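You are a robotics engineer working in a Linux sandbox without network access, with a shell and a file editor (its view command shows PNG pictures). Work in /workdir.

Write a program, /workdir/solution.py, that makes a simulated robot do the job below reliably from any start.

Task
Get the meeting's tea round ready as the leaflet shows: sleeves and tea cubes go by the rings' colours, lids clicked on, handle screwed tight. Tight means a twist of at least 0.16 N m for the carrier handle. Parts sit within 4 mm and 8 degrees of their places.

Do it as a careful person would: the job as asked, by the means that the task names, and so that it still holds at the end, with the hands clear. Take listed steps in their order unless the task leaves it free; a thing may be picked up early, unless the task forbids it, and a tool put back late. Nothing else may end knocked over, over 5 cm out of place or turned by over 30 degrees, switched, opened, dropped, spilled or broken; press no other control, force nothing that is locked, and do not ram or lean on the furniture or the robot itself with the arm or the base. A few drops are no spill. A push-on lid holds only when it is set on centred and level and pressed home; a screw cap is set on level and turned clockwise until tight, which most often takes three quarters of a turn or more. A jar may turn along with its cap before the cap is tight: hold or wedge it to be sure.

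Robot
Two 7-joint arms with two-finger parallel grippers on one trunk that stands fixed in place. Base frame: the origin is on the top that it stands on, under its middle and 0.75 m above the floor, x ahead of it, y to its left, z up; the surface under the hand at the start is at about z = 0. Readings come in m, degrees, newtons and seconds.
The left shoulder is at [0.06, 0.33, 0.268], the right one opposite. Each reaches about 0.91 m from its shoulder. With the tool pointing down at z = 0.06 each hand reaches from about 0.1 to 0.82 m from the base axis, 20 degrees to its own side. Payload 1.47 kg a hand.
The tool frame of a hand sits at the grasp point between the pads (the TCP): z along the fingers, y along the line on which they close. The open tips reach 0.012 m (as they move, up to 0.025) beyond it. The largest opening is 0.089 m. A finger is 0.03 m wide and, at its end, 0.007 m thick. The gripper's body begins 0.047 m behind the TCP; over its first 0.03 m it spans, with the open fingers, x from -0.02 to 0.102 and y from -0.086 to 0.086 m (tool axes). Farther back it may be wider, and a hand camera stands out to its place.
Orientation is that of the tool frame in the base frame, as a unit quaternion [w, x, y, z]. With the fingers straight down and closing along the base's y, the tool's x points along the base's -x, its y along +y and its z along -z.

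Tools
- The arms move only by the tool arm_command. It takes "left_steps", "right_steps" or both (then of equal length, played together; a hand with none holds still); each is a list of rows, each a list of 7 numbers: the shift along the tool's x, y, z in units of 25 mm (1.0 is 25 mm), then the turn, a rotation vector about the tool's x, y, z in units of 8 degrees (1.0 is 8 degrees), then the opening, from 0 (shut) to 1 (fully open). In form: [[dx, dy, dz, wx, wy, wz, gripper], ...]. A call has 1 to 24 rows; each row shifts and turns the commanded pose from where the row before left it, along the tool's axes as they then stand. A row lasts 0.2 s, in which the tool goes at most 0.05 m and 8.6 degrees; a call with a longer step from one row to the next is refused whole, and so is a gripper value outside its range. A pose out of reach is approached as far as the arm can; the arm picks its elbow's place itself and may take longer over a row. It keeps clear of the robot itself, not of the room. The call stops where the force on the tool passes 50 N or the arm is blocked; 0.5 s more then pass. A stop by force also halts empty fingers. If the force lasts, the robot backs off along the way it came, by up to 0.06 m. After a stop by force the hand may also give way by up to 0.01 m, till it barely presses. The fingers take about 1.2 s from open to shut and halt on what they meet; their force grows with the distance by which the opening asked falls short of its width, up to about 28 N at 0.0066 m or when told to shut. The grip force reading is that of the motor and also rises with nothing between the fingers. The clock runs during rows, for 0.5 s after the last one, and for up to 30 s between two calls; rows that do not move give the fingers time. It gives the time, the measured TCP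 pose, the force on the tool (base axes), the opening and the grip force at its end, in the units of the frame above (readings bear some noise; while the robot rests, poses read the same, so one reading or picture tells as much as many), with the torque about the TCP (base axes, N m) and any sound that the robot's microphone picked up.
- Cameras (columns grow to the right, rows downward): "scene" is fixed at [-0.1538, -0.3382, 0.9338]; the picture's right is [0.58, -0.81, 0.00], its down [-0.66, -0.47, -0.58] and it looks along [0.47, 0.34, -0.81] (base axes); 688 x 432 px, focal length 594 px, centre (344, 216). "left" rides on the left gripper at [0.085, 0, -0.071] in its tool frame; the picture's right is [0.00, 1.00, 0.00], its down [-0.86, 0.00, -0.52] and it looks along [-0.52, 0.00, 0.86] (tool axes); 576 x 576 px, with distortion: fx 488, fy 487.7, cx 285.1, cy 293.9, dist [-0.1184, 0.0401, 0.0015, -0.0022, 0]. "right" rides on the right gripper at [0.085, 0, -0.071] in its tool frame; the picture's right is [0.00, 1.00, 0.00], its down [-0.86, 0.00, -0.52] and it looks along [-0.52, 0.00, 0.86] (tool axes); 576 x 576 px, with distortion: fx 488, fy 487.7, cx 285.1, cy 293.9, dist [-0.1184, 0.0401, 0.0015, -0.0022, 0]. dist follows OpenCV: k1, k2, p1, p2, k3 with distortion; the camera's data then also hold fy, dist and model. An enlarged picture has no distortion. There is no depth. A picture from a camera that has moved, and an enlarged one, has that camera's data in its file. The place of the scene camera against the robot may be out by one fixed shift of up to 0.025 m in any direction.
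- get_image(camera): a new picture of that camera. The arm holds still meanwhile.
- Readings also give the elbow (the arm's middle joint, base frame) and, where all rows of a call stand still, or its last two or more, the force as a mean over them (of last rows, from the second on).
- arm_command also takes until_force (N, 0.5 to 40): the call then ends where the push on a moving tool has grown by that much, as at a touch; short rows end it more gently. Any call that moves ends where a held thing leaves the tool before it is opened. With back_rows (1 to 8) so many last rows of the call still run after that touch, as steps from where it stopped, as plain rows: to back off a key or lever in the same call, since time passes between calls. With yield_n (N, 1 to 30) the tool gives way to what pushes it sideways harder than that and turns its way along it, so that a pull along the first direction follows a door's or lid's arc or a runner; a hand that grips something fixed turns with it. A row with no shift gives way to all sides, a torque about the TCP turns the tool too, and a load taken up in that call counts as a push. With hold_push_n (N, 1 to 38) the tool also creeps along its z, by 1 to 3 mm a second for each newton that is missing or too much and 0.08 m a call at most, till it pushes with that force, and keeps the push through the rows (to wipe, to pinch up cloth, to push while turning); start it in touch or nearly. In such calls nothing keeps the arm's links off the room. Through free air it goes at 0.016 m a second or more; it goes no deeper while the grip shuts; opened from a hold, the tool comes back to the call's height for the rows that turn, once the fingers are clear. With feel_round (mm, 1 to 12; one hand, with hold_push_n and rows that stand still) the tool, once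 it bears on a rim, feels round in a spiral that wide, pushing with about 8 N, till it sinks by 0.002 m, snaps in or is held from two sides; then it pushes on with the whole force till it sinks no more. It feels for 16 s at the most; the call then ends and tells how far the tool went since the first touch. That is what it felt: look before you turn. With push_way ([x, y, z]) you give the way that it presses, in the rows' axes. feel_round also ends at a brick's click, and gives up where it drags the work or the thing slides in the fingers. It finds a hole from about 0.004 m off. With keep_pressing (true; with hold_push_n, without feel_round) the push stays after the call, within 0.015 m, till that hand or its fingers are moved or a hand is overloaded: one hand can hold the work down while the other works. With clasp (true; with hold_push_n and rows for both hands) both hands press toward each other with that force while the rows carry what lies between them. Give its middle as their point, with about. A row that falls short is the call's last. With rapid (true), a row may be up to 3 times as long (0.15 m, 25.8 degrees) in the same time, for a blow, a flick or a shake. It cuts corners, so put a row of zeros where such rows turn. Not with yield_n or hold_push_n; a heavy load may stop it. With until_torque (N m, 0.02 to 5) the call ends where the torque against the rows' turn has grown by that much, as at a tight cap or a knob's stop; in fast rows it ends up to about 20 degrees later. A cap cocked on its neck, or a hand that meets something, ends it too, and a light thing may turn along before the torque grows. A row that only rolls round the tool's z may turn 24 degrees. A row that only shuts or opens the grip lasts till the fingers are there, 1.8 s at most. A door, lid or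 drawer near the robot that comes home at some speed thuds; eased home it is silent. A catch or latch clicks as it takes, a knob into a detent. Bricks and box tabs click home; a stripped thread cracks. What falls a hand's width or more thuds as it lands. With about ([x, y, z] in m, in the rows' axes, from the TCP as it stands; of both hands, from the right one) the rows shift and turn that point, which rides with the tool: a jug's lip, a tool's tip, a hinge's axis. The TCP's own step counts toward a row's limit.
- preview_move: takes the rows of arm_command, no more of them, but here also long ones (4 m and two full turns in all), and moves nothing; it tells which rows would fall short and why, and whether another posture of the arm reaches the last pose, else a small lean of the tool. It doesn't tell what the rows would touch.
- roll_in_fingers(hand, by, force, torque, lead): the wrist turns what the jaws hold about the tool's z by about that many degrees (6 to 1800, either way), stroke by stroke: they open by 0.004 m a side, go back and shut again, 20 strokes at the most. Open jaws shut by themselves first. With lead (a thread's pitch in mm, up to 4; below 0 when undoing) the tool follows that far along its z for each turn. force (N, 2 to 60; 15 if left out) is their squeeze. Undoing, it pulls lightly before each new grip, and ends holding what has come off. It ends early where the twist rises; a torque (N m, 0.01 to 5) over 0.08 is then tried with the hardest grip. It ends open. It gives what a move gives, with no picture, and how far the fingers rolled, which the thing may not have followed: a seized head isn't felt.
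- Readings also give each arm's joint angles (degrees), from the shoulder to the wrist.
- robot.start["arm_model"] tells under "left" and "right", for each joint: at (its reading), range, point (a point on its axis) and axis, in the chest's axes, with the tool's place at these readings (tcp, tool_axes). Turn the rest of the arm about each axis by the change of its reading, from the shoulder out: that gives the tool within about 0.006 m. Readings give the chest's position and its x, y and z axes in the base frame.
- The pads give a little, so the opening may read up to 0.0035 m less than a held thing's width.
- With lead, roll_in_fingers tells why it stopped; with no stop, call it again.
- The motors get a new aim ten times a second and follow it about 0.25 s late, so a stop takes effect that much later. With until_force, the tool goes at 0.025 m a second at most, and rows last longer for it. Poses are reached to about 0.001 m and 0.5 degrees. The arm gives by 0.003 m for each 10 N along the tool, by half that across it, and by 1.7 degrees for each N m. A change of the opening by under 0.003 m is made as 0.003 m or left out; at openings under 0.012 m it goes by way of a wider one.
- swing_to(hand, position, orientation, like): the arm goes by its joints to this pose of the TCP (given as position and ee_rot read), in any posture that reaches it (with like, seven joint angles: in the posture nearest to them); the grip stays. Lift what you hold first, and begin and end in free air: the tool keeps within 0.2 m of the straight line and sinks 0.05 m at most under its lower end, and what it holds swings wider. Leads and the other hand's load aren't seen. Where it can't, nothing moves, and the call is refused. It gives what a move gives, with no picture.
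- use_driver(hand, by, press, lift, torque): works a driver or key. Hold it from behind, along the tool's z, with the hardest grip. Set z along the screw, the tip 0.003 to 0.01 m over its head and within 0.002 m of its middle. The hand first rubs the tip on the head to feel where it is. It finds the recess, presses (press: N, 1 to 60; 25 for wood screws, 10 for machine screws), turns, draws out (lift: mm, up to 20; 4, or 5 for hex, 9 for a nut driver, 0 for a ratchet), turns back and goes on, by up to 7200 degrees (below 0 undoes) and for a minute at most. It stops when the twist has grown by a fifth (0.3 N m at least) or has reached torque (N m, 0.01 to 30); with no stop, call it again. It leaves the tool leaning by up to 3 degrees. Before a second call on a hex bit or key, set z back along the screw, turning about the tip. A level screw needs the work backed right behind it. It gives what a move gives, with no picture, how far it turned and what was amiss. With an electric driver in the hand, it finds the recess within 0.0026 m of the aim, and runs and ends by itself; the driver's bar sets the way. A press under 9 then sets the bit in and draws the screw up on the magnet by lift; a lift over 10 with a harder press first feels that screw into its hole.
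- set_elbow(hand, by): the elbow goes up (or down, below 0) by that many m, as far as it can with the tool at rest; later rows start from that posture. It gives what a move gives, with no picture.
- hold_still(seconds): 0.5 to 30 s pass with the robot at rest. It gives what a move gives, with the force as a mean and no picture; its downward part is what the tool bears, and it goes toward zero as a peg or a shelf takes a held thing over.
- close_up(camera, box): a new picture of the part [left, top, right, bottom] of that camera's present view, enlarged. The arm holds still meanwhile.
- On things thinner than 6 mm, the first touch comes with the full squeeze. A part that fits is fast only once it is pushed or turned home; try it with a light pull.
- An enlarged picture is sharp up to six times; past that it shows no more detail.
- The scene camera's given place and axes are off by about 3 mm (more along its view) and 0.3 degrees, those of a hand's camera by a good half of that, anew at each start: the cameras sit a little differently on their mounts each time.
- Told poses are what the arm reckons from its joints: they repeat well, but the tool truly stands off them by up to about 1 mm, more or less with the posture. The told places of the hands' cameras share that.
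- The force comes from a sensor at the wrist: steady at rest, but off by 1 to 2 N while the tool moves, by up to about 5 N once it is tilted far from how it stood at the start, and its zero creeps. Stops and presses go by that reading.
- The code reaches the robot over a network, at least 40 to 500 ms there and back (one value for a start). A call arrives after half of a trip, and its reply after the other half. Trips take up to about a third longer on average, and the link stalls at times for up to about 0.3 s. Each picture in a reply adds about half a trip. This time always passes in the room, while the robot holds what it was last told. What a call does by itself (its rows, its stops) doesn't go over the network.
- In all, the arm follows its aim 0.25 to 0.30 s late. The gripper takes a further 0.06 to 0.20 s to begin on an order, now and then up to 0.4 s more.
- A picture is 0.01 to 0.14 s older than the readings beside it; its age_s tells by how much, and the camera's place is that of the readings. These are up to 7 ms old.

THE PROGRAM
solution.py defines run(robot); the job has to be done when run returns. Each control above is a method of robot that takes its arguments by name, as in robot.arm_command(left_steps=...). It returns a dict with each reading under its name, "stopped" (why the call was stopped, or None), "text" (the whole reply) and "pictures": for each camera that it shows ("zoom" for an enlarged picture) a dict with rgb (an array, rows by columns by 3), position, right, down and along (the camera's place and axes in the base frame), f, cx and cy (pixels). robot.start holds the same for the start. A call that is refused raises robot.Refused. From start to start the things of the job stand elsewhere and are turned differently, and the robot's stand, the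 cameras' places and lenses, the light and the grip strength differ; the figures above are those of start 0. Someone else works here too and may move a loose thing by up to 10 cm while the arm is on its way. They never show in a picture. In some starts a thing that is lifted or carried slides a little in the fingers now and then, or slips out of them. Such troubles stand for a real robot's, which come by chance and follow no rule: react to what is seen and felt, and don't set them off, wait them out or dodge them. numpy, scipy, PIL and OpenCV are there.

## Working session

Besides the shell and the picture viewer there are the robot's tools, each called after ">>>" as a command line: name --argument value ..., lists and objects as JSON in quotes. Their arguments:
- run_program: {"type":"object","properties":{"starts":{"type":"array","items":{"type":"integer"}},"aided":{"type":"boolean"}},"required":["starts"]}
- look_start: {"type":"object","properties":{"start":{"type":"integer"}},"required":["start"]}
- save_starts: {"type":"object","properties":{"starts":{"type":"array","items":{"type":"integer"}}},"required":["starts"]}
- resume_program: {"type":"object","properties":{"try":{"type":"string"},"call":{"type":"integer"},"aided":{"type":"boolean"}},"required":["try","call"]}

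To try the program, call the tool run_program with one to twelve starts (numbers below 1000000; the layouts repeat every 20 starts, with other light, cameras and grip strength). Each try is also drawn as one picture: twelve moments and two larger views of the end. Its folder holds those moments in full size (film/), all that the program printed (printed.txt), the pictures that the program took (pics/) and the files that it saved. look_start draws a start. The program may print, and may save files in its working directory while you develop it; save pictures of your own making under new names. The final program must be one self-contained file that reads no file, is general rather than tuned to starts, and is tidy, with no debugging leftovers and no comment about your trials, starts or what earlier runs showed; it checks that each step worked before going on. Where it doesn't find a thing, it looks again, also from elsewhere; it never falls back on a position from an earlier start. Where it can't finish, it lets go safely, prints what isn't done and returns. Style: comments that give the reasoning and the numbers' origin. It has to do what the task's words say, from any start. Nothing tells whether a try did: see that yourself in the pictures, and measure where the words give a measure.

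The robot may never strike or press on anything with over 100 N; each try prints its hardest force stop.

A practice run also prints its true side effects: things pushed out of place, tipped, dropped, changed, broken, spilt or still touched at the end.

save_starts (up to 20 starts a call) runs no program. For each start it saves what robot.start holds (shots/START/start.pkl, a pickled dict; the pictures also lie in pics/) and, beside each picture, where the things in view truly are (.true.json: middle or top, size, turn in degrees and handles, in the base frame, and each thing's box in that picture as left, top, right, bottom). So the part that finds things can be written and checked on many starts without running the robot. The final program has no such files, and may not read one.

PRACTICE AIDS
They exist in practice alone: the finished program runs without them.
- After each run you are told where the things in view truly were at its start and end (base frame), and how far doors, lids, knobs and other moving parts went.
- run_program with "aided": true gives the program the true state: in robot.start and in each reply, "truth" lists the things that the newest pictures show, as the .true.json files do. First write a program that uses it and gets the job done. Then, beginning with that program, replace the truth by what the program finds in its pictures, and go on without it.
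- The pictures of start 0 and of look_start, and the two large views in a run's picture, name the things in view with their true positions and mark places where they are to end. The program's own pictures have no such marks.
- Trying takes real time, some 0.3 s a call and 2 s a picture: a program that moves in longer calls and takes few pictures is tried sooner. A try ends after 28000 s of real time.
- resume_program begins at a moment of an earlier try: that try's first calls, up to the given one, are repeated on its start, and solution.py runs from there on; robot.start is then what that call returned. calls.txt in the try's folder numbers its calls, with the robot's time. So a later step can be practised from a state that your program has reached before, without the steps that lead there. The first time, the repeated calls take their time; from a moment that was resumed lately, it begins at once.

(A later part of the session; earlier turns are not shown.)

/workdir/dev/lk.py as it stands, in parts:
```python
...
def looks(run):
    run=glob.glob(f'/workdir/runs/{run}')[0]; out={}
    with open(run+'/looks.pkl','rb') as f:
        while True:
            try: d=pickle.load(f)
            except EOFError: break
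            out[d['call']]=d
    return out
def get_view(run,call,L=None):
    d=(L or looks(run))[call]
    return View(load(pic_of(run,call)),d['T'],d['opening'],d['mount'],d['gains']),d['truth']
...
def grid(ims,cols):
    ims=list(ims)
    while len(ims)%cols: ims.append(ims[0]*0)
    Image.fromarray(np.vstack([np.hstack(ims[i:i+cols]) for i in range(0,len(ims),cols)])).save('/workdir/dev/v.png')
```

>>> run_program --starts '[91,94,140,81,84,87,96,92]' --aided true

```text
start 91: the program ran to its end; ended at 1128 s after 593 calls; force stops 0; side effects: none; picture: runs/027_start91/film.png
truly, at the start (base frame, m): green cup sleeve middle [0.357, 0.21, 0.022], turned -90.0 degrees; small tea cup middle [0.264, 0.21, 0.038], turned -111.0 degrees; green tea cube middle [0.165, -0.23, 0.012], turned -167.0 degrees; red cup sleeve middle [0.452, -0.11, 0.022], turned -90.0 degrees; small tea cup middle [0.354, -0.21, 0.038], turned -41.0 degrees; red tea cube middle [0.179, 0.126, 0.016], turned -90.0 degrees; yellow cup sleeve middle [0.321, -0.108, 0.022], turned 8.0 degrees; small tea cup middle [0.357, 0.305, 0.038], turned -90.0 degrees; yellow tea cube middle [0.223, 0.337, 0.02], turned 74.0 degrees; blue cup sleeve middle [0.452, 0.21, 0.022], turned -90.0 degrees; small tea cup middle [0.232, -0.299, 0.038], turned 143.0 degrees; blue tea cube middle [0.262, -0.11, 0.02], turned -90.0 degrees; room card middle [0.222, 0.1, 0.031], turned -90.0 degrees; cup lid middle [0.448, 0.366, 0.017], turned -11.0 degrees; cup lid middle [0.452, -0.3, 0.017], turned -90.0 degrees; cup lid middle [0.357, 0.4, 0.017], turned -90.0 degrees
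truly, at the end (base frame, m): green cup sleeve middle [0.431, 0.097, 0.044], turned -105.0 degrees; red cup sleeve middle [0.43, 0.002, 0.044], turned -75.0 degrees; yellow cup sleeve middle [0.334, 0.099, 0.044], turned -12.0 degrees; blue cup sleeve middle [0.334, 0.003, 0.044], turned -137.0 degrees; room card middle [0.283, 0.051, 0.059], turned -90.0 degrees; cup lid middle [0.431, 0.097, 0.078], turned -91.0 degrees; cup lid middle [0.43, 0.002, 0.078], turned -89.0 degrees; cup lid middle [0.334, 0.098, 0.078], turned -90.0 degrees; cup lid middle [0.334, 0.003, 0.078], turned -90.0 degrees; carrier handle middle [0.382, 0.05, 0.1], turned 65.0 degrees; wireless charging pad middle [0.36, -0.575, 0.005], turned -90.0 degrees; mobile phone middle [0.35, -0.715, 0.004], turned -6.0 degrees; charging pad cord middle [0.5, -0.657, 0.002]; charging pad plug middle [0.519, -0.679, 0.01], turned 163.0 degrees
The tea round is ready.

start 94: the program ran to its end; ended at 1017 s after 607 calls; force stops 0; side effects: none; picture: runs/027_start94/film.png
truly, at the start (base frame, m): green cup sleeve middle [0.357, 0.21, 0.022], turned -90.0 degrees; small tea cup middle [0.253, 0.246, 0.038], turned 164.0 degrees; green tea cube middle [0.227, -0.223, 0.02], turned -122.0 degrees; red cup sleeve middle [0.452, -0.11, 0.022], turned -90.0 degrees; small tea cup middle [0.452, -0.205, 0.038], turned -90.0 degrees; red tea cube middle [0.181, 0.136, 0.017], turned -48.0 degrees; yellow cup sleeve middle [0.365, -0.175, 0.022], turned -45.0 degrees; small tea cup middle [0.205, 0.388, 0.038], turned 106.0 degrees; yellow tea cube middle [0.195, 0.317, 0.02], turned -78.0 degrees; blue cup sleeve middle [0.441, 0.202, 0.022], turned 147.0 degrees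; small tea cup middle [0.179, -0.15, 0.035], turned -35.0 degrees; blue tea cube middle [0.273, -0.08, 0.02], turned -2.0 degrees; room card middle [0.222, 0.1, 0.031], turned -90.0 degrees; cup lid middle [0.447, 0.385, 0.017], turned 6.0 degrees; cup lid middle [0.431, -0.341, 0.017], turned -165.0 degrees; cup lid middle [0.357, 0.4, 0.017], turned -90.0 degrees
truly, at the end (base frame, m): green cup sleeve middle [0.43, 0.097, 0.044], turned -58.0 degrees; red cup sleeve middle [0.429, 0.002, 0.044], turned -75.0 degrees; yellow cup sleeve middle [0.334, 0.098, 0.044], turned -16.0 degrees; blue cup sleeve middle [0.333, 0.003, 0.044], turned 105.0 degrees; room card middle [0.281, 0.051, 0.059], turned -91.0 degrees; cup lid middle [0.43, 0.097, 0.078], turned -89.0 degrees; cup lid middle [0.429, 0.002, 0.078], turned -93.0 degrees; cup lid middle [0.334, 0.098, 0.078], turned -91.0 degrees; cup lid middle [0.333, 0.003, 0.078], turned -90.0 degrees; carrier handle middle [0.381, 0.05, 0.1], turned -108.0 degrees; wireless charging pad middle [0.36, -0.575, 0.005], turned -90.0 degrees; mobile phone middle [0.35, -0.715, 0.004], turned -6.0 degrees; charging pad cord middle [0.5, -0.657, 0.002]; tea towel middle [0.446, 0.765, 0.003], its own corners [[0.32, 0.865, 0.001], [0.319, 0.859, 0.003], [0.327, 0.86, 0.004], [0.33, 0.863, 0.007]], 26% lying open; charging pad plug middle [0.519, -0.679, 0.01], turned 163.0 degrees
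The tea round is ready.

start 140: the program ran to its end; ended at 1099 s after 629 calls; force stops 0; side effects: none; picture: runs/027_start140/film.png
truly, at the start (base frame, m): green cup sleeve middle [0.357, 0.21, 0.022], turned -90.0 degrees; small tea cup middle [0.452, 0.305, 0.038], turned -90.0 degrees; green tea cube middle [0.288, -0.171, 0.02], turned 130.0 degrees; red cup sleeve middle [0.452, -0.11, 0.022], turned -90.0 degrees; small tea cup middle [0.237, -0.317, 0.038], turned 61.0 degrees; red tea cube middle [0.21, 0.183, 0.02], turned -133.0 degrees; yellow cup sleeve middle [0.357, -0.11, 0.022], turned -90.0 degrees; small tea cup middle [0.357, 0.305, 0.038], turned -90.0 degrees; yellow tea cube middle [0.247, 0.338, 0.02], turned 25.0 degrees; blue cup sleeve middle [0.452, 0.21, 0.022], turned -90.0 degrees; small tea cup middle [0.439, -0.192, 0.038], turned 75.0 degrees; blue tea cube middle [0.229, -0.119, 0.02], turned 124.0 degrees; room card middle [0.222, 0.1, 0.031], turned -90.0 degrees; cup lid middle [0.452, 0.4, 0.017], turned -90.0 degrees; cup lid middle [0.482, -0.305, 0.017], turned 180.0 degrees; cup lid middle [0.345, 0.388, 0.017], turned -179.0 degrees
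truly, at the end (base frame, m): green cup sleeve middle [0.431, 0.098, 0.044], turned -104.0 degrees; red cup sleeve middle [0.43, 0.002, 0.044], turned -76.0 degrees; small tea cup middle [0.333, 0.004, 0.044], turned 106.0 degrees; red tea cube middle [0.428, 0.002, 0.031], turned 179.0 degrees; yellow cup sleeve middle [0.334, 0.099, 0.044], turned 0.0 degrees; small tea cup middle [0.334, 0.098, 0.044], turned -135.0 degrees; blue cup sleeve middle [0.334, 0.003, 0.044], turned -120.0 degrees; small tea cup middle [0.43, 0.003, 0.044], turned 89.0 degrees; blue tea cube middle [0.333, 0.003, 0.031], turned 88.0 degrees; room card middle [0.281, 0.052, 0.059], turned -90.0 degrees; cup lid middle [0.431, 0.098, 0.078], turned -89.0 degrees; cup lid middle [0.43, 0.003, 0.078], turned -90.0 degrees; cup lid middle [0.334, 0.098, 0.078], turned -90.0 degrees; cup lid middle [0.333, 0.004, 0.078], turned -91.0 degrees; carrier handle middle [0.382, 0.051, 0.1], turned 54.0 degrees; wireless charging pad middle [0.36, -0.575, 0.005], turned -90.0 degrees
The tea round is ready.

start 81: the program ran to its end; ended at 1113 s after 570 calls; force stops 0; side effects: none; picture: runs/027_start81/film.png
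truly, at the start (base frame, m): green cup sleeve middle [0.357, 0.26, 0.022], turned -90.0 degrees; small tea cup middle [0.452, 0.355, 0.038], turned -90.0 degrees; green tea cube middle [0.265, -0.193, 0.02], turned -13.0 degrees; red cup sleeve middle [0.452, -0.06, 0.022], turned -90.0 degrees; small tea cup middle [0.501, -0.161, 0.038], turned -171.0 degrees; red tea cube middle [0.243, 0.244, 0.02], turned -178.0 degrees; yellow cup sleeve middle [0.357, -0.06, 0.022], turned -90.0 degrees; small tea cup middle [0.356, 0.364, 0.038], turned -90.0 degrees; yellow tea cube middle [0.271, 0.4, 0.02], turned -19.0 degrees; blue cup sleeve middle [0.452, 0.26, 0.022], turned -90.0 degrees; small tea cup middle [0.357, -0.155, 0.038], turned -90.0 degrees; blue tea cube middle [0.243, -0.016, 0.02], turned 75.0 degrees; room card middle [0.222, 0.15, 0.031], turned -90.0 degrees; cup lid middle [0.484, 0.454, 0.017], turned -21.0 degrees; cup lid middle [0.508, -0.254, 0.015], turned 107.0 degrees; cup lid middle [0.316, 0.481, 0.017], turned -23.0 degrees
truly, at the end (base frame, m): green cup sleeve middle [0.43, 0.149, 0.044], turned -90.0 degrees; red cup sleeve middle [0.431, 0.053, 0.044], turned -61.0 degrees; yellow cup sleeve middle [0.334, 0.148, 0.044], turned -73.0 degrees; blue cup sleeve middle [0.335, 0.053, 0.044], turned -118.0 degrees; room card middle [0.282, 0.1, 0.059], turned -90.0 degrees; cup lid middle [0.43, 0.148, 0.078], turned -90.0 degrees; cup lid middle [0.431, 0.053, 0.078], turned -88.0 degrees; cup lid middle [0.335, 0.148, 0.078], turned -89.0 degrees; cup lid middle [0.335, 0.053, 0.078], turned -90.0 degrees; carrier handle middle [0.382, 0.101, 0.1], turned 36.0 degrees; wireless charging pad middle [0.36, -0.525, 0.005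], turned -90.0 degrees; mobile phone middle [0.35, -0.665, 0.004], turned -6.0 degrees; charging pad cord middle [0.5, -0.607, 0.002]; tea towel middle [0.446, 0.815, 0.003], its own corners [[0.32, 0.915, 0.001], [0.319, 0.909, 0.003], [0.327, 0.91, 0.004], [0.33, 0.913, 0.007]], 26% lying open
The tea round is ready.

start 84: the program ran to its end; ended at 1146 s after 586 calls; force stops 0; side effects: none; picture: runs/027_start84/film.png
truly, at the start (base frame, m): green cup sleeve middle [0.357, 0.16, 0.022], turned -90.0 degrees; small tea cup middle [0.496, 0.254, 0.038], turned -1.0 degrees; green tea cube middle [0.272, -0.284, 0.02], turned 12.0 degrees; red cup sleeve middle [0.452, -0.16, 0.022], turned -90.0 degrees; small tea cup middle [0.468, -0.277, 0.038], turned -127.0 degrees; red tea cube middle [0.179, 0.131, 0.016], turned -16.0 degrees; yellow cup sleeve middle [0.357, -0.16, 0.022], turned -90.0 degrees; small tea cup middle [0.357, 0.255, 0.038], turned -90.0 degrees; yellow tea cube middle [0.206, 0.212, 0.02], turned 90.0 degrees; blue cup sleeve middle [0.452, 0.16, 0.022], turned -90.0 degrees; small tea cup middle [0.337, -0.284, 0.038], turned 92.0 degrees; blue tea cube middle [0.177, -0.131, 0.016], turned 160.0 degrees; room card middle [0.222, 0.05, 0.031], turned -90.0 degrees; cup lid middle [0.461, 0.394, 0.017], turned 127.0 degrees; cup lid middle [0.451, -0.381, 0.017], turned 151.0 degrees; cup lid middle [0.348, 0.393, 0.017], turned -43.0 degrees
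truly, at the end (base frame, m): green cup sleeve middle [0.431, 0.047, 0.044], turned -104.0 degrees; red cup sleeve middle [0.431, -0.048, 0.044], turned -73.0 degrees; yellow cup sleeve middle [0.335, 0.047, 0.044], turned -71.0 degrees; blue cup sleeve middle [0.336, -0.049, 0.044], turned -92.0 degrees; room card middle [0.283, 0.0, 0.059], turned -90.0 degrees; cup lid middle [0.431, 0.047, 0.078], turned -91.0 degrees; cup lid middle [0.431, -0.048, 0.078], turned -91.0 degrees; cup lid middle [0.335, 0.047, 0.078], turned -89.0 degrees; cup lid middle [0.335, -0.048, 0.078], turned -91.0 degrees; carrier handle middle [0.383, 0.0, 0.1], turned -139.0 degrees; wireless charging pad middle [0.36, -0.625, 0.005], turned -90.0 degrees; mobile phone middle [0.35, -0.765, 0.004], turned -6.0 degrees; tea towel middle [0.446, 0.715, 0.003], its own corners [[0.32, 0.815, 0.001], [0.319, 0.809, 0.003], [0.327, 0.81, 0.004], [0.33, 0.813, 0.007]], 26% lying open; charging pad cord middle [0.5, -0.707, 0.002]; charging pad plug middle [0.519, -0.729, 0.01], turned 163.0 degrees
The tea round is ready.

start 87: the program ran to its end; ended at 1520 s after 640 calls; force stops 0; side effects: none; picture: runs/027_start87/film.png
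truly, at the start (base frame, m): green cup sleeve middle [0.361, 0.237, 0.022], turned -59.0 degrees; small tea cup middle [0.452, 0.305, 0.038], turned -90.0 degrees; green tea cube middle [0.231, -0.2, 0.02], turned -152.0 degrees; red cup sleeve middle [0.452, -0.11, 0.022], turned -90.0 degrees; small tea cup middle [0.247, -0.297, 0.038], turned 175.0 degrees; red tea cube middle [0.286, 0.243, 0.02], turned 139.0 degrees; yellow cup sleeve middle [0.362, -0.165, 0.022], turned 106.0 degrees; small tea cup middle [0.178, 0.365, 0.035], turned -98.0 degrees; yellow tea cube middle [0.262, 0.351, 0.02], turned -143.0 degrees; blue cup sleeve middle [0.452, 0.21, 0.022], turned -90.0 degrees; small tea cup middle [0.18, -0.12, 0.036], turned 105.0 degrees; blue tea cube middle [0.272, -0.154, 0.02], turned 163.0 degrees; room card middle [0.222, 0.1, 0.031], turned -90.0 degrees; cup lid middle [0.513, 0.419, 0.015], turned -122.0 degrees; cup lid middle [0.509, -0.358, 0.013], turned -160.0 degrees; cup lid middle [0.357, 0.4, 0.017], turned -90.0 degrees
truly, at the end (base frame, m): green cup sleeve middle [0.43, 0.097, 0.044], turned -74.0 degrees; red cup sleeve middle [0.43, 0.001, 0.044], turned -91.0 degrees; small tea cup middle [0.429, 0.001, 0.044], turned -151.0 degrees; red tea cube middle [0.429, 0.002, 0.031], turned 88.0 degrees; yellow cup sleeve middle [0.335, 0.098, 0.044], turned -153.0 degrees; blue cup sleeve middle [0.333, 0.002, 0.044], turned -120.0 degrees; small tea cup middle [0.333, 0.002, 0.044], turned 133.0 degrees; blue tea cube middle [0.332, 0.003, 0.031], turned 179.0 degrees; room card middle [0.282, 0.051, 0.059], turned -91.0 degrees; cup lid middle [0.43, 0.096, 0.078], turned -33.0 degrees; cup lid middle [0.429, 0.001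, 0.078], turned -92.0 degrees; cup lid middle [0.335, 0.098, 0.078], turned -91.0 degrees; cup lid middle [0.333, 0.002, 0.078], turned -93.0 degrees; carrier handle middle [0.381, 0.049, 0.1], turned -98.0 degrees; wireless charging pad middle [0.36, -0.575, 0.005], turned -90.0 degrees; mobile phone middle [0.35, -0.715, 0.004], turned -6.0 degrees
The tea round is ready.

start 96: the program ran to its end; ended at 1000 s after 576 calls; force stops 0; side effects: none; picture: runs/027_start96/film.png
truly, at the start (base frame, m): green cup sleeve middle [0.357, 0.11, 0.022], turned -90.0 degrees; small tea cup middle [0.452, 0.205, 0.038], turned -90.0 degrees; green tea cube middle [0.217, -0.294, 0.02], turned 153.0 degrees; red cup sleeve middle [0.466, -0.261, 0.022], turned 90.0 degrees; small tea cup middle [0.341, -0.321, 0.038], turned 55.0 degrees; red tea cube middle [0.294, 0.104, 0.02], turned -79.0 degrees; yellow cup sleeve middle [0.372, -0.192, 0.022], turned 85.0 degrees; small tea cup middle [0.223, 0.276, 0.038], turned -26.0 degrees; yellow tea cube middle [0.222, 0.144, 0.02], turned 78.0 degrees; blue cup sleeve middle [0.438, 0.126, 0.022], turned -170.0 degrees; small tea cup middle [0.181, -0.202, 0.036], turned 82.0 degrees; blue tea cube middle [0.273, -0.249, 0.02], turned 60.0 degrees; room card middle [0.222, 0.0, 0.031], turned -90.0 degrees; cup lid middle [0.461, 0.353, 0.016], turned 63.0 degrees; cup lid middle [0.452, -0.4, 0.017], turned -90.0 degrees; cup lid middle [0.351, 0.36, 0.015], turned 169.0 degrees
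truly, at the end (base frame, m): green cup sleeve middle [0.431, -0.003, 0.044], turned -104.0 degrees; red cup sleeve middle [0.43, -0.098, 0.044], turned 104.0 degrees; small tea cup middle [0.431, -0.098, 0.044], turned 86.0 degrees; red tea cube middle [0.43, -0.098, 0.031], turned -91.0 degrees; yellow cup sleeve middle [0.335, -0.002, 0.044], turned 99.0 degrees; small tea cup middle [0.335, -0.003, 0.044], turned -39.0 degrees; blue cup sleeve middle [0.334, -0.098, 0.044], turned -170.0 degrees; small tea cup middle [0.335, -0.098, 0.044], turned 105.0 degrees; blue tea cube middle [0.334, -0.097, 0.031], turned 91.0 degrees; room card middle [0.282, -0.05, 0.059], turned -90.0 degrees; cup lid middle [0.43, -0.003, 0.078], turned -89.0 degrees; cup lid middle [0.431, -0.098, 0.078], turned -90.0 degrees; cup lid middle [0.335, -0.003, 0.078], turned -91.0 degrees; cup lid middle [0.335, -0.098, 0.078], turned -90.0 degrees; carrier handle middle [0.382, -0.05, 0.1], turned 154.0 degrees; wireless charging pad middle [0.36, -0.675, 0.005], turned -90.0 degrees
The tea round is ready.

start 92: the program ran to its end; ended at 1128 s after 662 calls; force stops 0; side effects: none; picture: runs/027_start92/film.png
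truly, at the start (base frame, m): green cup sleeve middle [0.357, 0.21, 0.022], turned -90.0 degrees; small tea cup middle [0.487, 0.315, 0.038], turned 60.0 degrees; green tea cube middle [0.267, -0.24, 0.02], turned 39.0 degrees; red cup sleeve middle [0.452, -0.11, 0.022], turned -90.0 degrees; small tea cup middle [0.452, -0.205, 0.038], turned -90.0 degrees; red tea cube middle [0.256, 0.175, 0.02], turned -18.0 degrees; yellow cup sleeve middle [0.357, -0.11, 0.022], turned -90.0 degrees; small tea cup middle [0.305, 0.29, 0.038], turned -180.0 degrees; yellow tea cube middle [0.21, 0.265, 0.02], turned 59.0 degrees; blue cup sleeve middle [0.452, 0.21, 0.022], turned -90.0 degrees; small tea cup middle [0.361, -0.252, 0.038], turned 99.0 degrees; blue tea cube middle [0.243, -0.052, 0.02], turned 48.0 degrees; room card middle [0.222, 0.1, 0.031], turned -90.0 degrees; cup lid middle [0.482, 0.45, 0.014], turned -86.0 degrees; cup lid middle [0.489, -0.318, 0.017], turned 167.0 degrees; cup lid middle [0.317, 0.449, 0.017], turned 147.0 degrees
truly, at the end (base frame, m): green cup sleeve middle [0.431, 0.098, 0.044], turned -87.0 degrees; small tea cup middle [0.431, 0.098, 0.044], turned 25.0 degrees; red cup sleeve middle [0.431, 0.003, 0.044], turned -69.0 degrees; small tea cup middle [0.431, 0.003, 0.044], turned -59.0 degrees; yellow cup sleeve middle [0.335, 0.098, 0.044], turned -74.0 degrees; small tea cup middle [0.335, 0.098, 0.044], turned 156.0 degrees; blue cup sleeve middle [0.335, 0.003, 0.044], turned -103.0 degrees; small tea cup middle [0.335, 0.003, 0.044], turned 129.0 degrees; room card middle [0.281, 0.05, 0.059], turned -90.0 degrees; cup lid middle [0.431, 0.098, 0.078], turned -90.0 degrees; cup lid middle [0.431, 0.003, 0.078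], turned -93.0 degrees; cup lid middle [0.335, 0.098, 0.078], turned -90.0 degrees; cup lid middle [0.335, 0.003, 0.078], turned -90.0 degrees; carrier handle middle [0.383, 0.05, 0.1], turned -63.0 degrees; wireless charging pad middle [0.36, -0.575, 0.005], turned -90.0 degrees; mobile phone middle [0.35, -0.715, 0.004], turned -6.0 degrees
The tea round is ready.
```

```bash
cd /workdir; python3 dev/sum.py 027
```

```text
== 027_start140 The tea round is ready.
  79 search#55 cpu35 found 17 missing ['handle']
 116 search#59 cpu0 found [] missing ['handle']
 125 search#64 cpu0 found [] missing ['handle']
 131 search#68 cpu1 found [] missing ['handle']
 138 search#72 cpu15 found ['handle@[235,31,20] t90'] missing []
 254   inspect#141 red sleeve 0.44 @[453,-112,22] t0 err[77.3,43.7,0.0] tt0 LOST
 254 search#141 cpu0 found ['red sleeve@[375,-157,22] t0 err[-0.9,-1.1,-0.1] tt0'] missing []
 257   take FAILED red sleeve
 605    #388  | the held thing left the tool [340.1, 231.3, 122.6] w 45.1 F [-0.3, 0.1, 0.0] M 0.0
 618 search#397 cpu35 found ['lid@[342,277,16] t0 err[1.4,0.5,-0.6] tt0 yaw-117'] missing []
 751   load#468 lid 0.71 0.96 @[336,1,89] t1 w 51.2 moved [0.5, 0.3, 3.9]
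1099 END real2439 cpu146 mem426
   placed 18 worst 0.35
== 027_start81 The tea round is ready.
1113 END real2318 cpu71 mem241
   placed 18 worst 0.4
== 027_start84 The tea round is ready.
 134   inspect#62 yellow sleeve 0.20 @[359,-161,22] t0 err[91.4,21.9,-0.0] tt0 LOST
 134 search#62 cpu0 found [] missing ['yellow sleeve']
 137   take FAILED yellow sleeve
 145 search#69 cpu0 found ['yellow sleeve@[268,-184,22] t0 err[-0.2,-0.6,0.0] tt0'] missing []
 748    #427  | the held thing left the tool [339.3, 172.1, 121.8] w 45.2 F [0.3, -0.8, 0.1] M 0.0
 761 search#436 cpu22 found ['lid@[344,250,16] t0 err[0.1,-1.2,-0.6] tt0 yaw146'] missing []
 890   inspect#500 card 0.91 @[222,49,30] t7 err[-0.3,-0.9,-0.8] tt0 yaw0 
 905   load#511 card 1.0 1.0 @[283,0,80] t3 err[0.1,-1.3,-1.0] tt0 yaw0 w 4.2 moved [-2.2, -0.4, 0.5]
1146 END real2272 cpu99 mem421
   placed 18 worst 0.48
== 027_start87 The tea round is ready.
  96 search#55 cpu29 found 17 missing ['lid']
 133 search#59 cpu0 found [] missing ['lid']
 143 search#64 cpu0 found [] missing ['lid']
 153 search#69 cpu0 found [] missing ['lid']
 161 search#73 cpu21 found [] missing ['lid']
 190 search#77 cpu20 found [] missing ['lid']
 219 search#81 cpu16 found [] missing ['lid']
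 244 search#85 cpu20 found [] missing ['lid']
 273 search#89 cpu20 found [] missing ['lid']
 302 search#93 cpu22 found [] missing ['lid']
 333 search#98 cpu24 found [] missing ['lid']
 365 search#103 cpu25 found ['lid@[507,415,43] t14 err[-5.9,-4.2,27.9] tt11 yaw-148'] missing []
 690   inspect#272 cup 0.12 @[245,-299,38] t0 err[-85.9,-44.1,0.0] tt0 LOST
 690 search#272 cpu1 found ['cup@[332,-256,39] t2 err[1.0,-1.0,1.1] tt0'] missing []
 695   take FAILED cup
 961   inspect#428 lid 0.18 @[510,422,45] t0 err[-3.3,2.5,29.5] tt11 yaw-143 LOST
 961 search#428 cpu3 found [] missing ['lid']
 961   take FAILED lid
 980 search#437 cpu7 found [] missing ['lid']
 993 search#441 cpu12 found [] missing ['lid']
1010 search#444 cpu22 found [] missing ['lid']
1037 search#447 cpu20 found ['lid@[508,422,29] t7 err[-4.7,2.6,13.5] tt11 yaw-143'] missing []
1066   inspect#451 lid 0.59 @[513,420,16] t0 err[0.3,1.2,1.5] tt11 yaw-145 
1077   inspect#456 lid 0.69 @[512,420,14] t6 err[-0.8,1.4,-1.3] tt11 yaw-59 
1088   load#462 lid 0.98 0.98 @[432,99,95] t1 err[0.0,0.1,0.3] tt1 yaw-57 w 51.4 moved [2.6, -0.8, -1.9]
1334    #597  hold_push_n=8 feel_round=3 |  the right tool went since the first touch=[-0.0006, 0.0003, -0.0005] [282.0, 48.9, 88.3] w 3.8 F [1.3, -2.2, 8.1] M -0.12
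1519 END real2934 cpu304 mem514
   placed 18 worst 0.35
== 027_start91 The tea round is ready.
 689   take FAILED lid
 822   inspect#478 lid 0.10 @[447,364,17] t0 LOST
 822 search#478 cpu0 found ['lid@[455,312,16] t0 err[1.1,0.4,-0.6] tt0 yaw98'] missing []
 822   take FAILED lid
 902    #525  hold_push_n=8 feel_round=3 | it sank and bears again, or is held from two sides the left tool went since the first touch=[-0.0022, 0.0011, -0.0101] [280.7, 
 933   load#543 handle 0.97 0.97 @[275,-208,84] t0 w 17.6 moved [2.5, 0.4, -0.1]
1128 END real2136 cpu86 mem243
   placed 18 worst 0.47
== 027_start92 The tea round is ready.
 148   inspect#85 red sleeve 0.48 @[453,-108,24] t2 err[80.6,52.7,1.6] tt0 LOST
 148 search#85 cpu0 found ['red sleeve@[400,-146,18] t9 err[27.5,14.8,-3.8] tt0'] missing []
 150   take FAILED red sleeve
 228   inspect#139 red sleeve 0.33 @[400,-148,24] t10 err[27.5,13.3,1.7] tt0 LOST
 228 search#139 cpu0 found ['red sleeve@[372,-161,22] t0 err[-0.2,-0.4,-0.1] tt0'] missing []
 228   take FAILED red sleeve
 274    #171  | the held thing left the tool [316.3, 108.5, 148.4] w 0.0 F [0.5, -0.4, -0.2] M 0.01
 289 search#181 cpu19 found ['cup@[313,184,38] t0 err[0.4,0.1,-0.0] tt0'] missing []
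 325   load#194 cup 0.85 0.85 @[333,99,98] t2 err[-0.4,0.5,-0.6] tt2 w 6.2 moved [0.3, -2.4, -1.0]
 858    #567  | the held thing left the tool [220.8, 100.5, 118.0] w 0.0 F [0.1, 0.4, 0.1] M 0.0
 870 search#576 cpu1 found ['card@[227,102,30] t5 err[3.2,1.7,-0.7] tt6 yaw0'] missing []
 917    #614  | the held thing left the tool [224.4, -4.7, 232.2] w 0.0 F [0.6, -0.1, -0.4] M 0.02
 932 search#624 cpu34 found ['handle@[222,-1,71] t0'] missing []
1128 END real2297 cpu143 mem433
   placed 18 worst 0.52
== 027_start94 The tea round is ready.
 742    #506  hold_push_n=8 feel_round=3 | it sank and bears again, or is held from two sides the right tool went since the first touch=[-0.0006, -0.0013, -0.0101] [282.0
1017 END real2155 cpu83 mem235
   placed 18 worst 0.32
== 027_start96 The tea round is ready.
1000 END real2057 cpu75 mem237
   placed 18 worst 0.34
```

```bash
cd /workdir; grep -n "lid" runs/027_start87/trace.txt | cut -c1-190
```

```text
3:  96 search#55 cpu29 found 17 missing ['lid']
4: 133 search#59 cpu0 found [] missing ['lid']
5: 143 search#64 cpu0 found [] missing ['lid']
6: 153 search#69 cpu0 found [] missing ['lid']
7: 161 search#73 cpu21 found [] missing ['lid']
8: 190 search#77 cpu20 found [] missing ['lid']
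9: 219 search#81 cpu16 found [] missing ['lid']
10: 244 search#85 cpu20 found [] missing ['lid']
11: 273 search#89 cpu20 found [] missing ['lid']
12: 302 search#93 cpu22 found [] missing ['lid']
13: 333 search#98 cpu24 found [] missing ['lid']
14: 365 search#103 cpu25 found ['lid@[507,415,43] t14 err[-5.9,-4.2,27.9] tt11 yaw-148'] missing []
132: 955 take lid call 424 real1319
133: 955 plan lid left lean14/0 roll55/-82 open66 goal[431, 98] cpu0.1 
134: 961   inspect#428 lid 0.18 @[510,422,45] t0 err[-3.3,2.5,29.5] tt11 yaw-143 LOST
135: 961 search#428 cpu3 found [] missing ['lid']
136: 961   take FAILED lid
137: 980 search#437 cpu7 found [] missing ['lid']
138: 993 search#441 cpu12 found [] missing ['lid']
139:1010 search#444 cpu22 found [] missing ['lid']
140:1037 search#447 cpu20 found ['lid@[508,422,29] t7 err[-4.7,2.6,13.5] tt11 yaw-143'] missing []
141:1037 take lid call 447 real1445
142:1037 plan lid left lean7/0 roll66/-75 open66 goal[431, 98] cpu0.1 
143:1066   inspect#451 lid 0.59 @[513,420,16] t0 err[0.3,1.2,1.5] tt11 yaw-145 
144:1066 plan lid left lean0/0 roll-53/81 open66 goal[431, 98] cpu0.1 
145:1077   inspect#456 lid 0.69 @[512,420,14] t6 err[-0.8,1.4,-1.3] tt11 yaw-59 
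146:1088   load#462 lid 0.98 0.98 @[432,99,95] t1 err[0.0,0.1,0.3] tt1 yaw-57 w 51.4 moved [2.6, -0.8, -1.9]
148:1101   load#470 lid 0.97 0.97 @[431,98,78] t0 err[-0.0,-0.4,-0.7] tt0 yaw-57 w 51.4 moved [-0.2, 0.4, 0.4]
152:1112   inspect#476 lid 0.93 @[431,97,78] t0 err[0.9,0.2,-0.1] tt0 yaw-58 
153:1112   => lid OK 0.12
154:1112 take lid call 476 real1556
155:1112 plan lid left lean0/0 roll76/-51 open66 goal[334, 97] cpu0.1 
156:1120   inspect#481 lid 0.91 @[357,400,16] t0 err[0.0,0.1,-0.6] tt0 yaw180 
157:1120 plan lid left lean0/0 roll-8/44 open66 goal[334, 97] cpu0.1 
158:1129   inspect#486 lid 0.92 @[358,400,16] t0 err[0.7,0.0,-0.8] tt0 yaw1 
159:1139   load#492 lid 0.97 0.97 @[334,97,92] t0 err[0.3,-0.7,0.1] tt0 yaw-1 w 52.2 moved [-0.4, 0.4, 0.6]
161:1152   load#500 lid 0.99 0.99 @[334,98,78] t0 err[0.1,-1.0,-0.6] tt0 yaw1 w 52.2 moved [0.2, -0.1, -0.0]
166:1165   inspect#507 lid 0.93 @[336,97,78] t0 err[0.7,-0.9,-0.1] tt0 yaw2 
167:1165   => lid OK 0.28
168:1165 take lid call 507 real1650
169:1171 plan lid right lean0/0 roll-51/78 open66 goal[335, 1] cpu0.1 
170:1177   inspect#513 lid 0.90 @[348,-330,16] t0 
171:1182 plan lid right lean1/0 roll-52/40 open66 goal[335, 1] cpu0.1 
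172:1190   inspect#522 lid 0.95 @[348,-330,16] t0 
173:1202   load#528 lid 0.95 0.95 @[334,-1,93] t0 w 52.5 moved [-0.5, -0.2, -0.4]
175:1215   load#536 lid 0.97 0.97 @[335,1,79] t0 w 52.5 moved [-0.5, -0.1, 0.4]
179:1225   inspect#542 lid 0.91 @[335,2,77] t1 
180:1225   => lid OK 0.35
181:1225 take lid call 542 real1738
182:1225 plan lid right lean10/0 roll-59/73 open66 goal[430, 1] cpu0.1 
183:1235   inspect#547 lid 0.93 @[509,-359,12] t8 err[-0.8,-0.5,-1.4] tt8 yaw-113 
184:1240 plan lid right lean8/0 roll-26/-1 open66 goal[430, 1] cpu0.0 
185:1248   inspect#556 lid 0.93 @[509,-359,12] t8 err[-0.9,-0.7,-0.7] tt8 yaw-1 
186:1258   load#562 lid 0.97 0.97 @[430,1,92] t0 err[-0.5,-0.0,0.2] tt0 yaw1 w 52.5 moved [-0.1, 0.2, -0.4]
188:1271   load#570 lid 0.95 0.95 @[430,1,79] t0 err[-0.2,-0.8,-0.2] tt0 yaw-1 w 52.5 moved [0.0, 0.4, 0.3]
193:1284   inspect#577 lid 0.91 @[431,2,78] t0 err[-0.3,-0.8,-0.1] tt0 yaw-1 
194:1284   => lid OK 0.28
```

```bash
cd /workdir/dev; cat lk.py; cat v.py | head -60; cat u.py; cat pics.py
```

```text
# helpers to load the looks of a traced run
exec(open('/workdir/dev/v.py').read())
from pics import pic_of
import re,os
def looks(run):
    run=glob.glob(f'/workdir/runs/{run}')[0]; out={}
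    with open(run+'/looks.pkl','rb') as f:
        while True:
            try: d=pickle.load(f)
            except EOFError: break
            out[d['call']]=d
    return out
def get_view(run,call,L=None):
    d=(L or looks(run))[call]
    return View(load(pic_of(run,call)),d['T'],d['opening'],d['mount'],d['gains']),d['truth']
def lines(run,pat):
    return [l for l in open(glob.glob(f'/workdir/runs/{run}')[0]+'/trace.txt') if re.search(pat,l)]
def at(l): return np.array(json.loads(re.search(r'@(\[.*?\])',l).group(1)))/1000
def call_of(l): return int(re.search(r'#(\d+)',l).group(1))
def draw_match(v,shape,T,others=(),colour=None,scale=2,half=.05,g=1.3):
    im=cv2.resize(gam(v.raw,g),None,fx=scale,fy=scale,interpolation=cv2.INTER_CUBIC)
    slack=max(1.2,.5*MM/v.pixel_size(T[:3,3])); m=match_edges(v,shape,T,2*slack,others,colour)
    ok=m[3]*(np.abs(misses(v,T,m))<slack)
    for u,o,c in zip((v.project(apply(T,m[0]))+.5)*scale-.5,ok,m[3]):
        cv2.circle(im,(int(u[0]*16),int(u[1]*16)),20,(0,255,0) if o>.5 else (255,0,0) if c<.5 else (0,0,255),-1,cv2.LINE_AA,4)
    c=apply(T,shape.middle); r=half/v.pixel_size(c)*scale
    return cv2.resize(cv2.getRectSubPix(im,(int(2*r),int(2*r)),tuple(map(float,v.project(c)*scale))),(600,600),interpolation=cv2.INTER_AREA)
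def grid(ims,cols):
    ims=list(ims)
    while len(ims)%cols: ims.append(ims[0]*0)
    Image.fromarray(np.vstack([np.hstack(ims[i:i+cols]) for i in range(0,len(ims),cols)])).save('/workdir/dev/v.png')
import sys,glob,pickle,json,time
import numpy as np,cv2
from PIL import Image
np.set_printoptions(precision=4,suppress=True,linewidth=170)
exec(''.join(open(f).read() for f in sorted(glob.glob('/workdir/src/[a-z]_*.py'))))
sys.path.insert(0,'/workdir/dev')
from u import load,show,gam
def toolpose(st,h):
    q=st[h+'_ee_rot']; return pose(st[h+'_position'],Rotation.from_quat([*q[1:],q[0]]).as_matrix())
CAMT=pose([0.085,0,-0.071],np.array([[0,1,0],[-0.856,0,-0.517],[-0.517,0,0.856]]).T)
def view_of(path,opening=0.0888,**k):
    p=load(path); T=pose(p['position'],np.array([p['right'],p['down'],p['along']]).T)
    return View(p,T@inverse(CAMT),opening,**k)
def truth(s): return json.load(open(f'/workdir/shots/{s%20}/pics/000_scene.true.json'))['things']
def true_carrier(s):
    c=[t for t in truth(s) if t['name']=='room card'][0]['centre']; return pose([c[0]+.16,c[1]-.05,.036])
SURV=[7,2,3,4,5,9,10,11,14,15,16,17,19]
def survey(s):
    log=pickle.load(open(glob.glob(f'/workdir/runs/00[78]_start{s}/views.pkl')[0],'rb'))
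    V=[View(p,toolpose(st,h),st[h+'_width']) for h,p,st in log]
    return {'left':(V[:4],V[4:8]),'right':(V[8:12],V[12:])}
def draw(view,items,scale=1,g=1.5,others=(),crop=None):
    im=cv2.resize(gam(np.clip(view.raw,0,255),g),None,fx=scale,fy=scale,interpolation=cv2.INTER_CUBIC)
    for it in items:
        shape,T=it[:2]
        P=apply(T,shape.edges(apply(inverse(T),view.eye))[0]); P=P[view.sees(P,others)]
        for u in (view.project(P)+.5)*scale-.5: cv2.circle(im,(int(round(u[0]*16)),int(round(u[1]*16))),14,it[2] if len(it)>2 else (255,0,255),-1,cv2.LINE_AA,4)
    if crop is not None:
        c=view.project(crop[0]); r=crop[1]/view.pixel_size(crop[0])*scale
        im=cv2.getRectSubPix(im,(int(2*r),int(2*r)),tuple(map(float,c*scale)))
    return im
import json,numpy as np,cv2,sys,glob,pickle,os
from PIL import Image
sys.path.insert(0,'/workdir/dev')
from base import *
np.set_printoptions(precision=4,suppress=True,linewidth=170)
def load(path):
    if path.endswith('.png'): path=path[:-4]
    d=json.load(open(path+'.json'))
    p={k:(np.array(v,float) if isinstance(v,list) else v) for k,v in d.items()}
    p['rgb']=np.array(Image.open(path+'.png').convert('RGB')); return p
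def ray(pic,u,v):
    x=(u-pic['cx'])/pic['f']; y=(v-pic['cy'])/pic.get('fy',pic['f'])
    if 'dist' in pic:
        x,y=cv2.undistortPoints(np.array([[[x,y]]],float),np.eye(3),np.array(pic['dist']))[0,0]
    d=pic['along']+x*pic['right']+y*pic['down']; return d/np.linalg.norm(d)
def atz(pic,u,v,z):
    d=ray(pic,u,v); return pic['position']+d*(z-pic['position'][2])/d[2]
def tri(obs):
    A=np.zeros((3,3));b=np.zeros(3)
    for pic,u,v in obs:
        d=ray(pic,u,v);M=np.eye(3)-np.outer(d,d);A+=M;b+=M@pic['position']
    return np.linalg.solve(A,b)
def gam(im,g=1.6): return (255*(im/255.)**(1/g)).astype('uint8')
def show(ims,cols=None,size=None,name='/workdir/dev/v.png'):
    if size: ims=[cv2.resize(i,None,fx=size/max(i.shape[:2]),fy=size/max(i.shape[:2]),interpolation=cv2.INTER_AREA if size<max(i.shape[:2]) else cv2.INTER_CUBIC) for i in ims]
    ims=[np.dstack([i]*3) if i.ndim==2 else i for i in ims]
    H=max(i.shape[0] for i in ims);W=max(i.shape[1] for i in ims);cols=cols or len(ims)
    ims=[np.pad(i,((0,H-i.shape[0]),(0,W-i.shape[1]),(0,0))) for i in ims]
    while len(ims)%cols: ims.append(np.zeros_like(ims[0]))
    Image.fromarray(np.vstack([np.hstack(ims[i:i+cols]) for i in range(0,len(ims),cols)])).save(name)
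import glob,re,os
def pic_of(run,call):
    """file of the picture that call number `call` took"""
    run=glob.glob(f'/workdir/runs/{run}')[0]
    calls=[int(l.split()[0]) for l in open(run+'/calls.txt') if 'get_image' in l or 'close_up' in l]
    files=sorted((f for f in glob.glob(run+'/pics/*.png') if not os.path.basename(f).startswith('000_')),key=lambda f:int(os.path.basename(f).split('_')[0]))
    assert len(files)==len(calls),(len(files),len(calls))
    return files[calls.index(call)]
if __name__=='__main__':
    import sys
    print(' '.join(pic_of(sys.argv[1],int(c)) for c in sys.argv[2:]))
```

```bash
cd /workdir/dev; cat > k1.py <<'EOF'
exec(open('lk.py').read())
R='027_start87'; L=looks(R)
print(sorted(L)[:30])
ims=[]
for c in (428,451,456,462,470):
    v,tr=get_view(R,c,L); ims.append(gam(v.raw,1.4))
v,tr=get_view(R,59,L); ims.append(gam(v.raw,1.4))
grid(ims,3)
EOF
python3 k1.py
```

```text
[4, 7, 10, 13, 16, 20, 23, 26, 29, 33, 36, 39, 42, 46, 49, 52, 55, 59, 64, 69, 73, 77, 81, 85, 89, 93, 98, 103, 107, 110]
```

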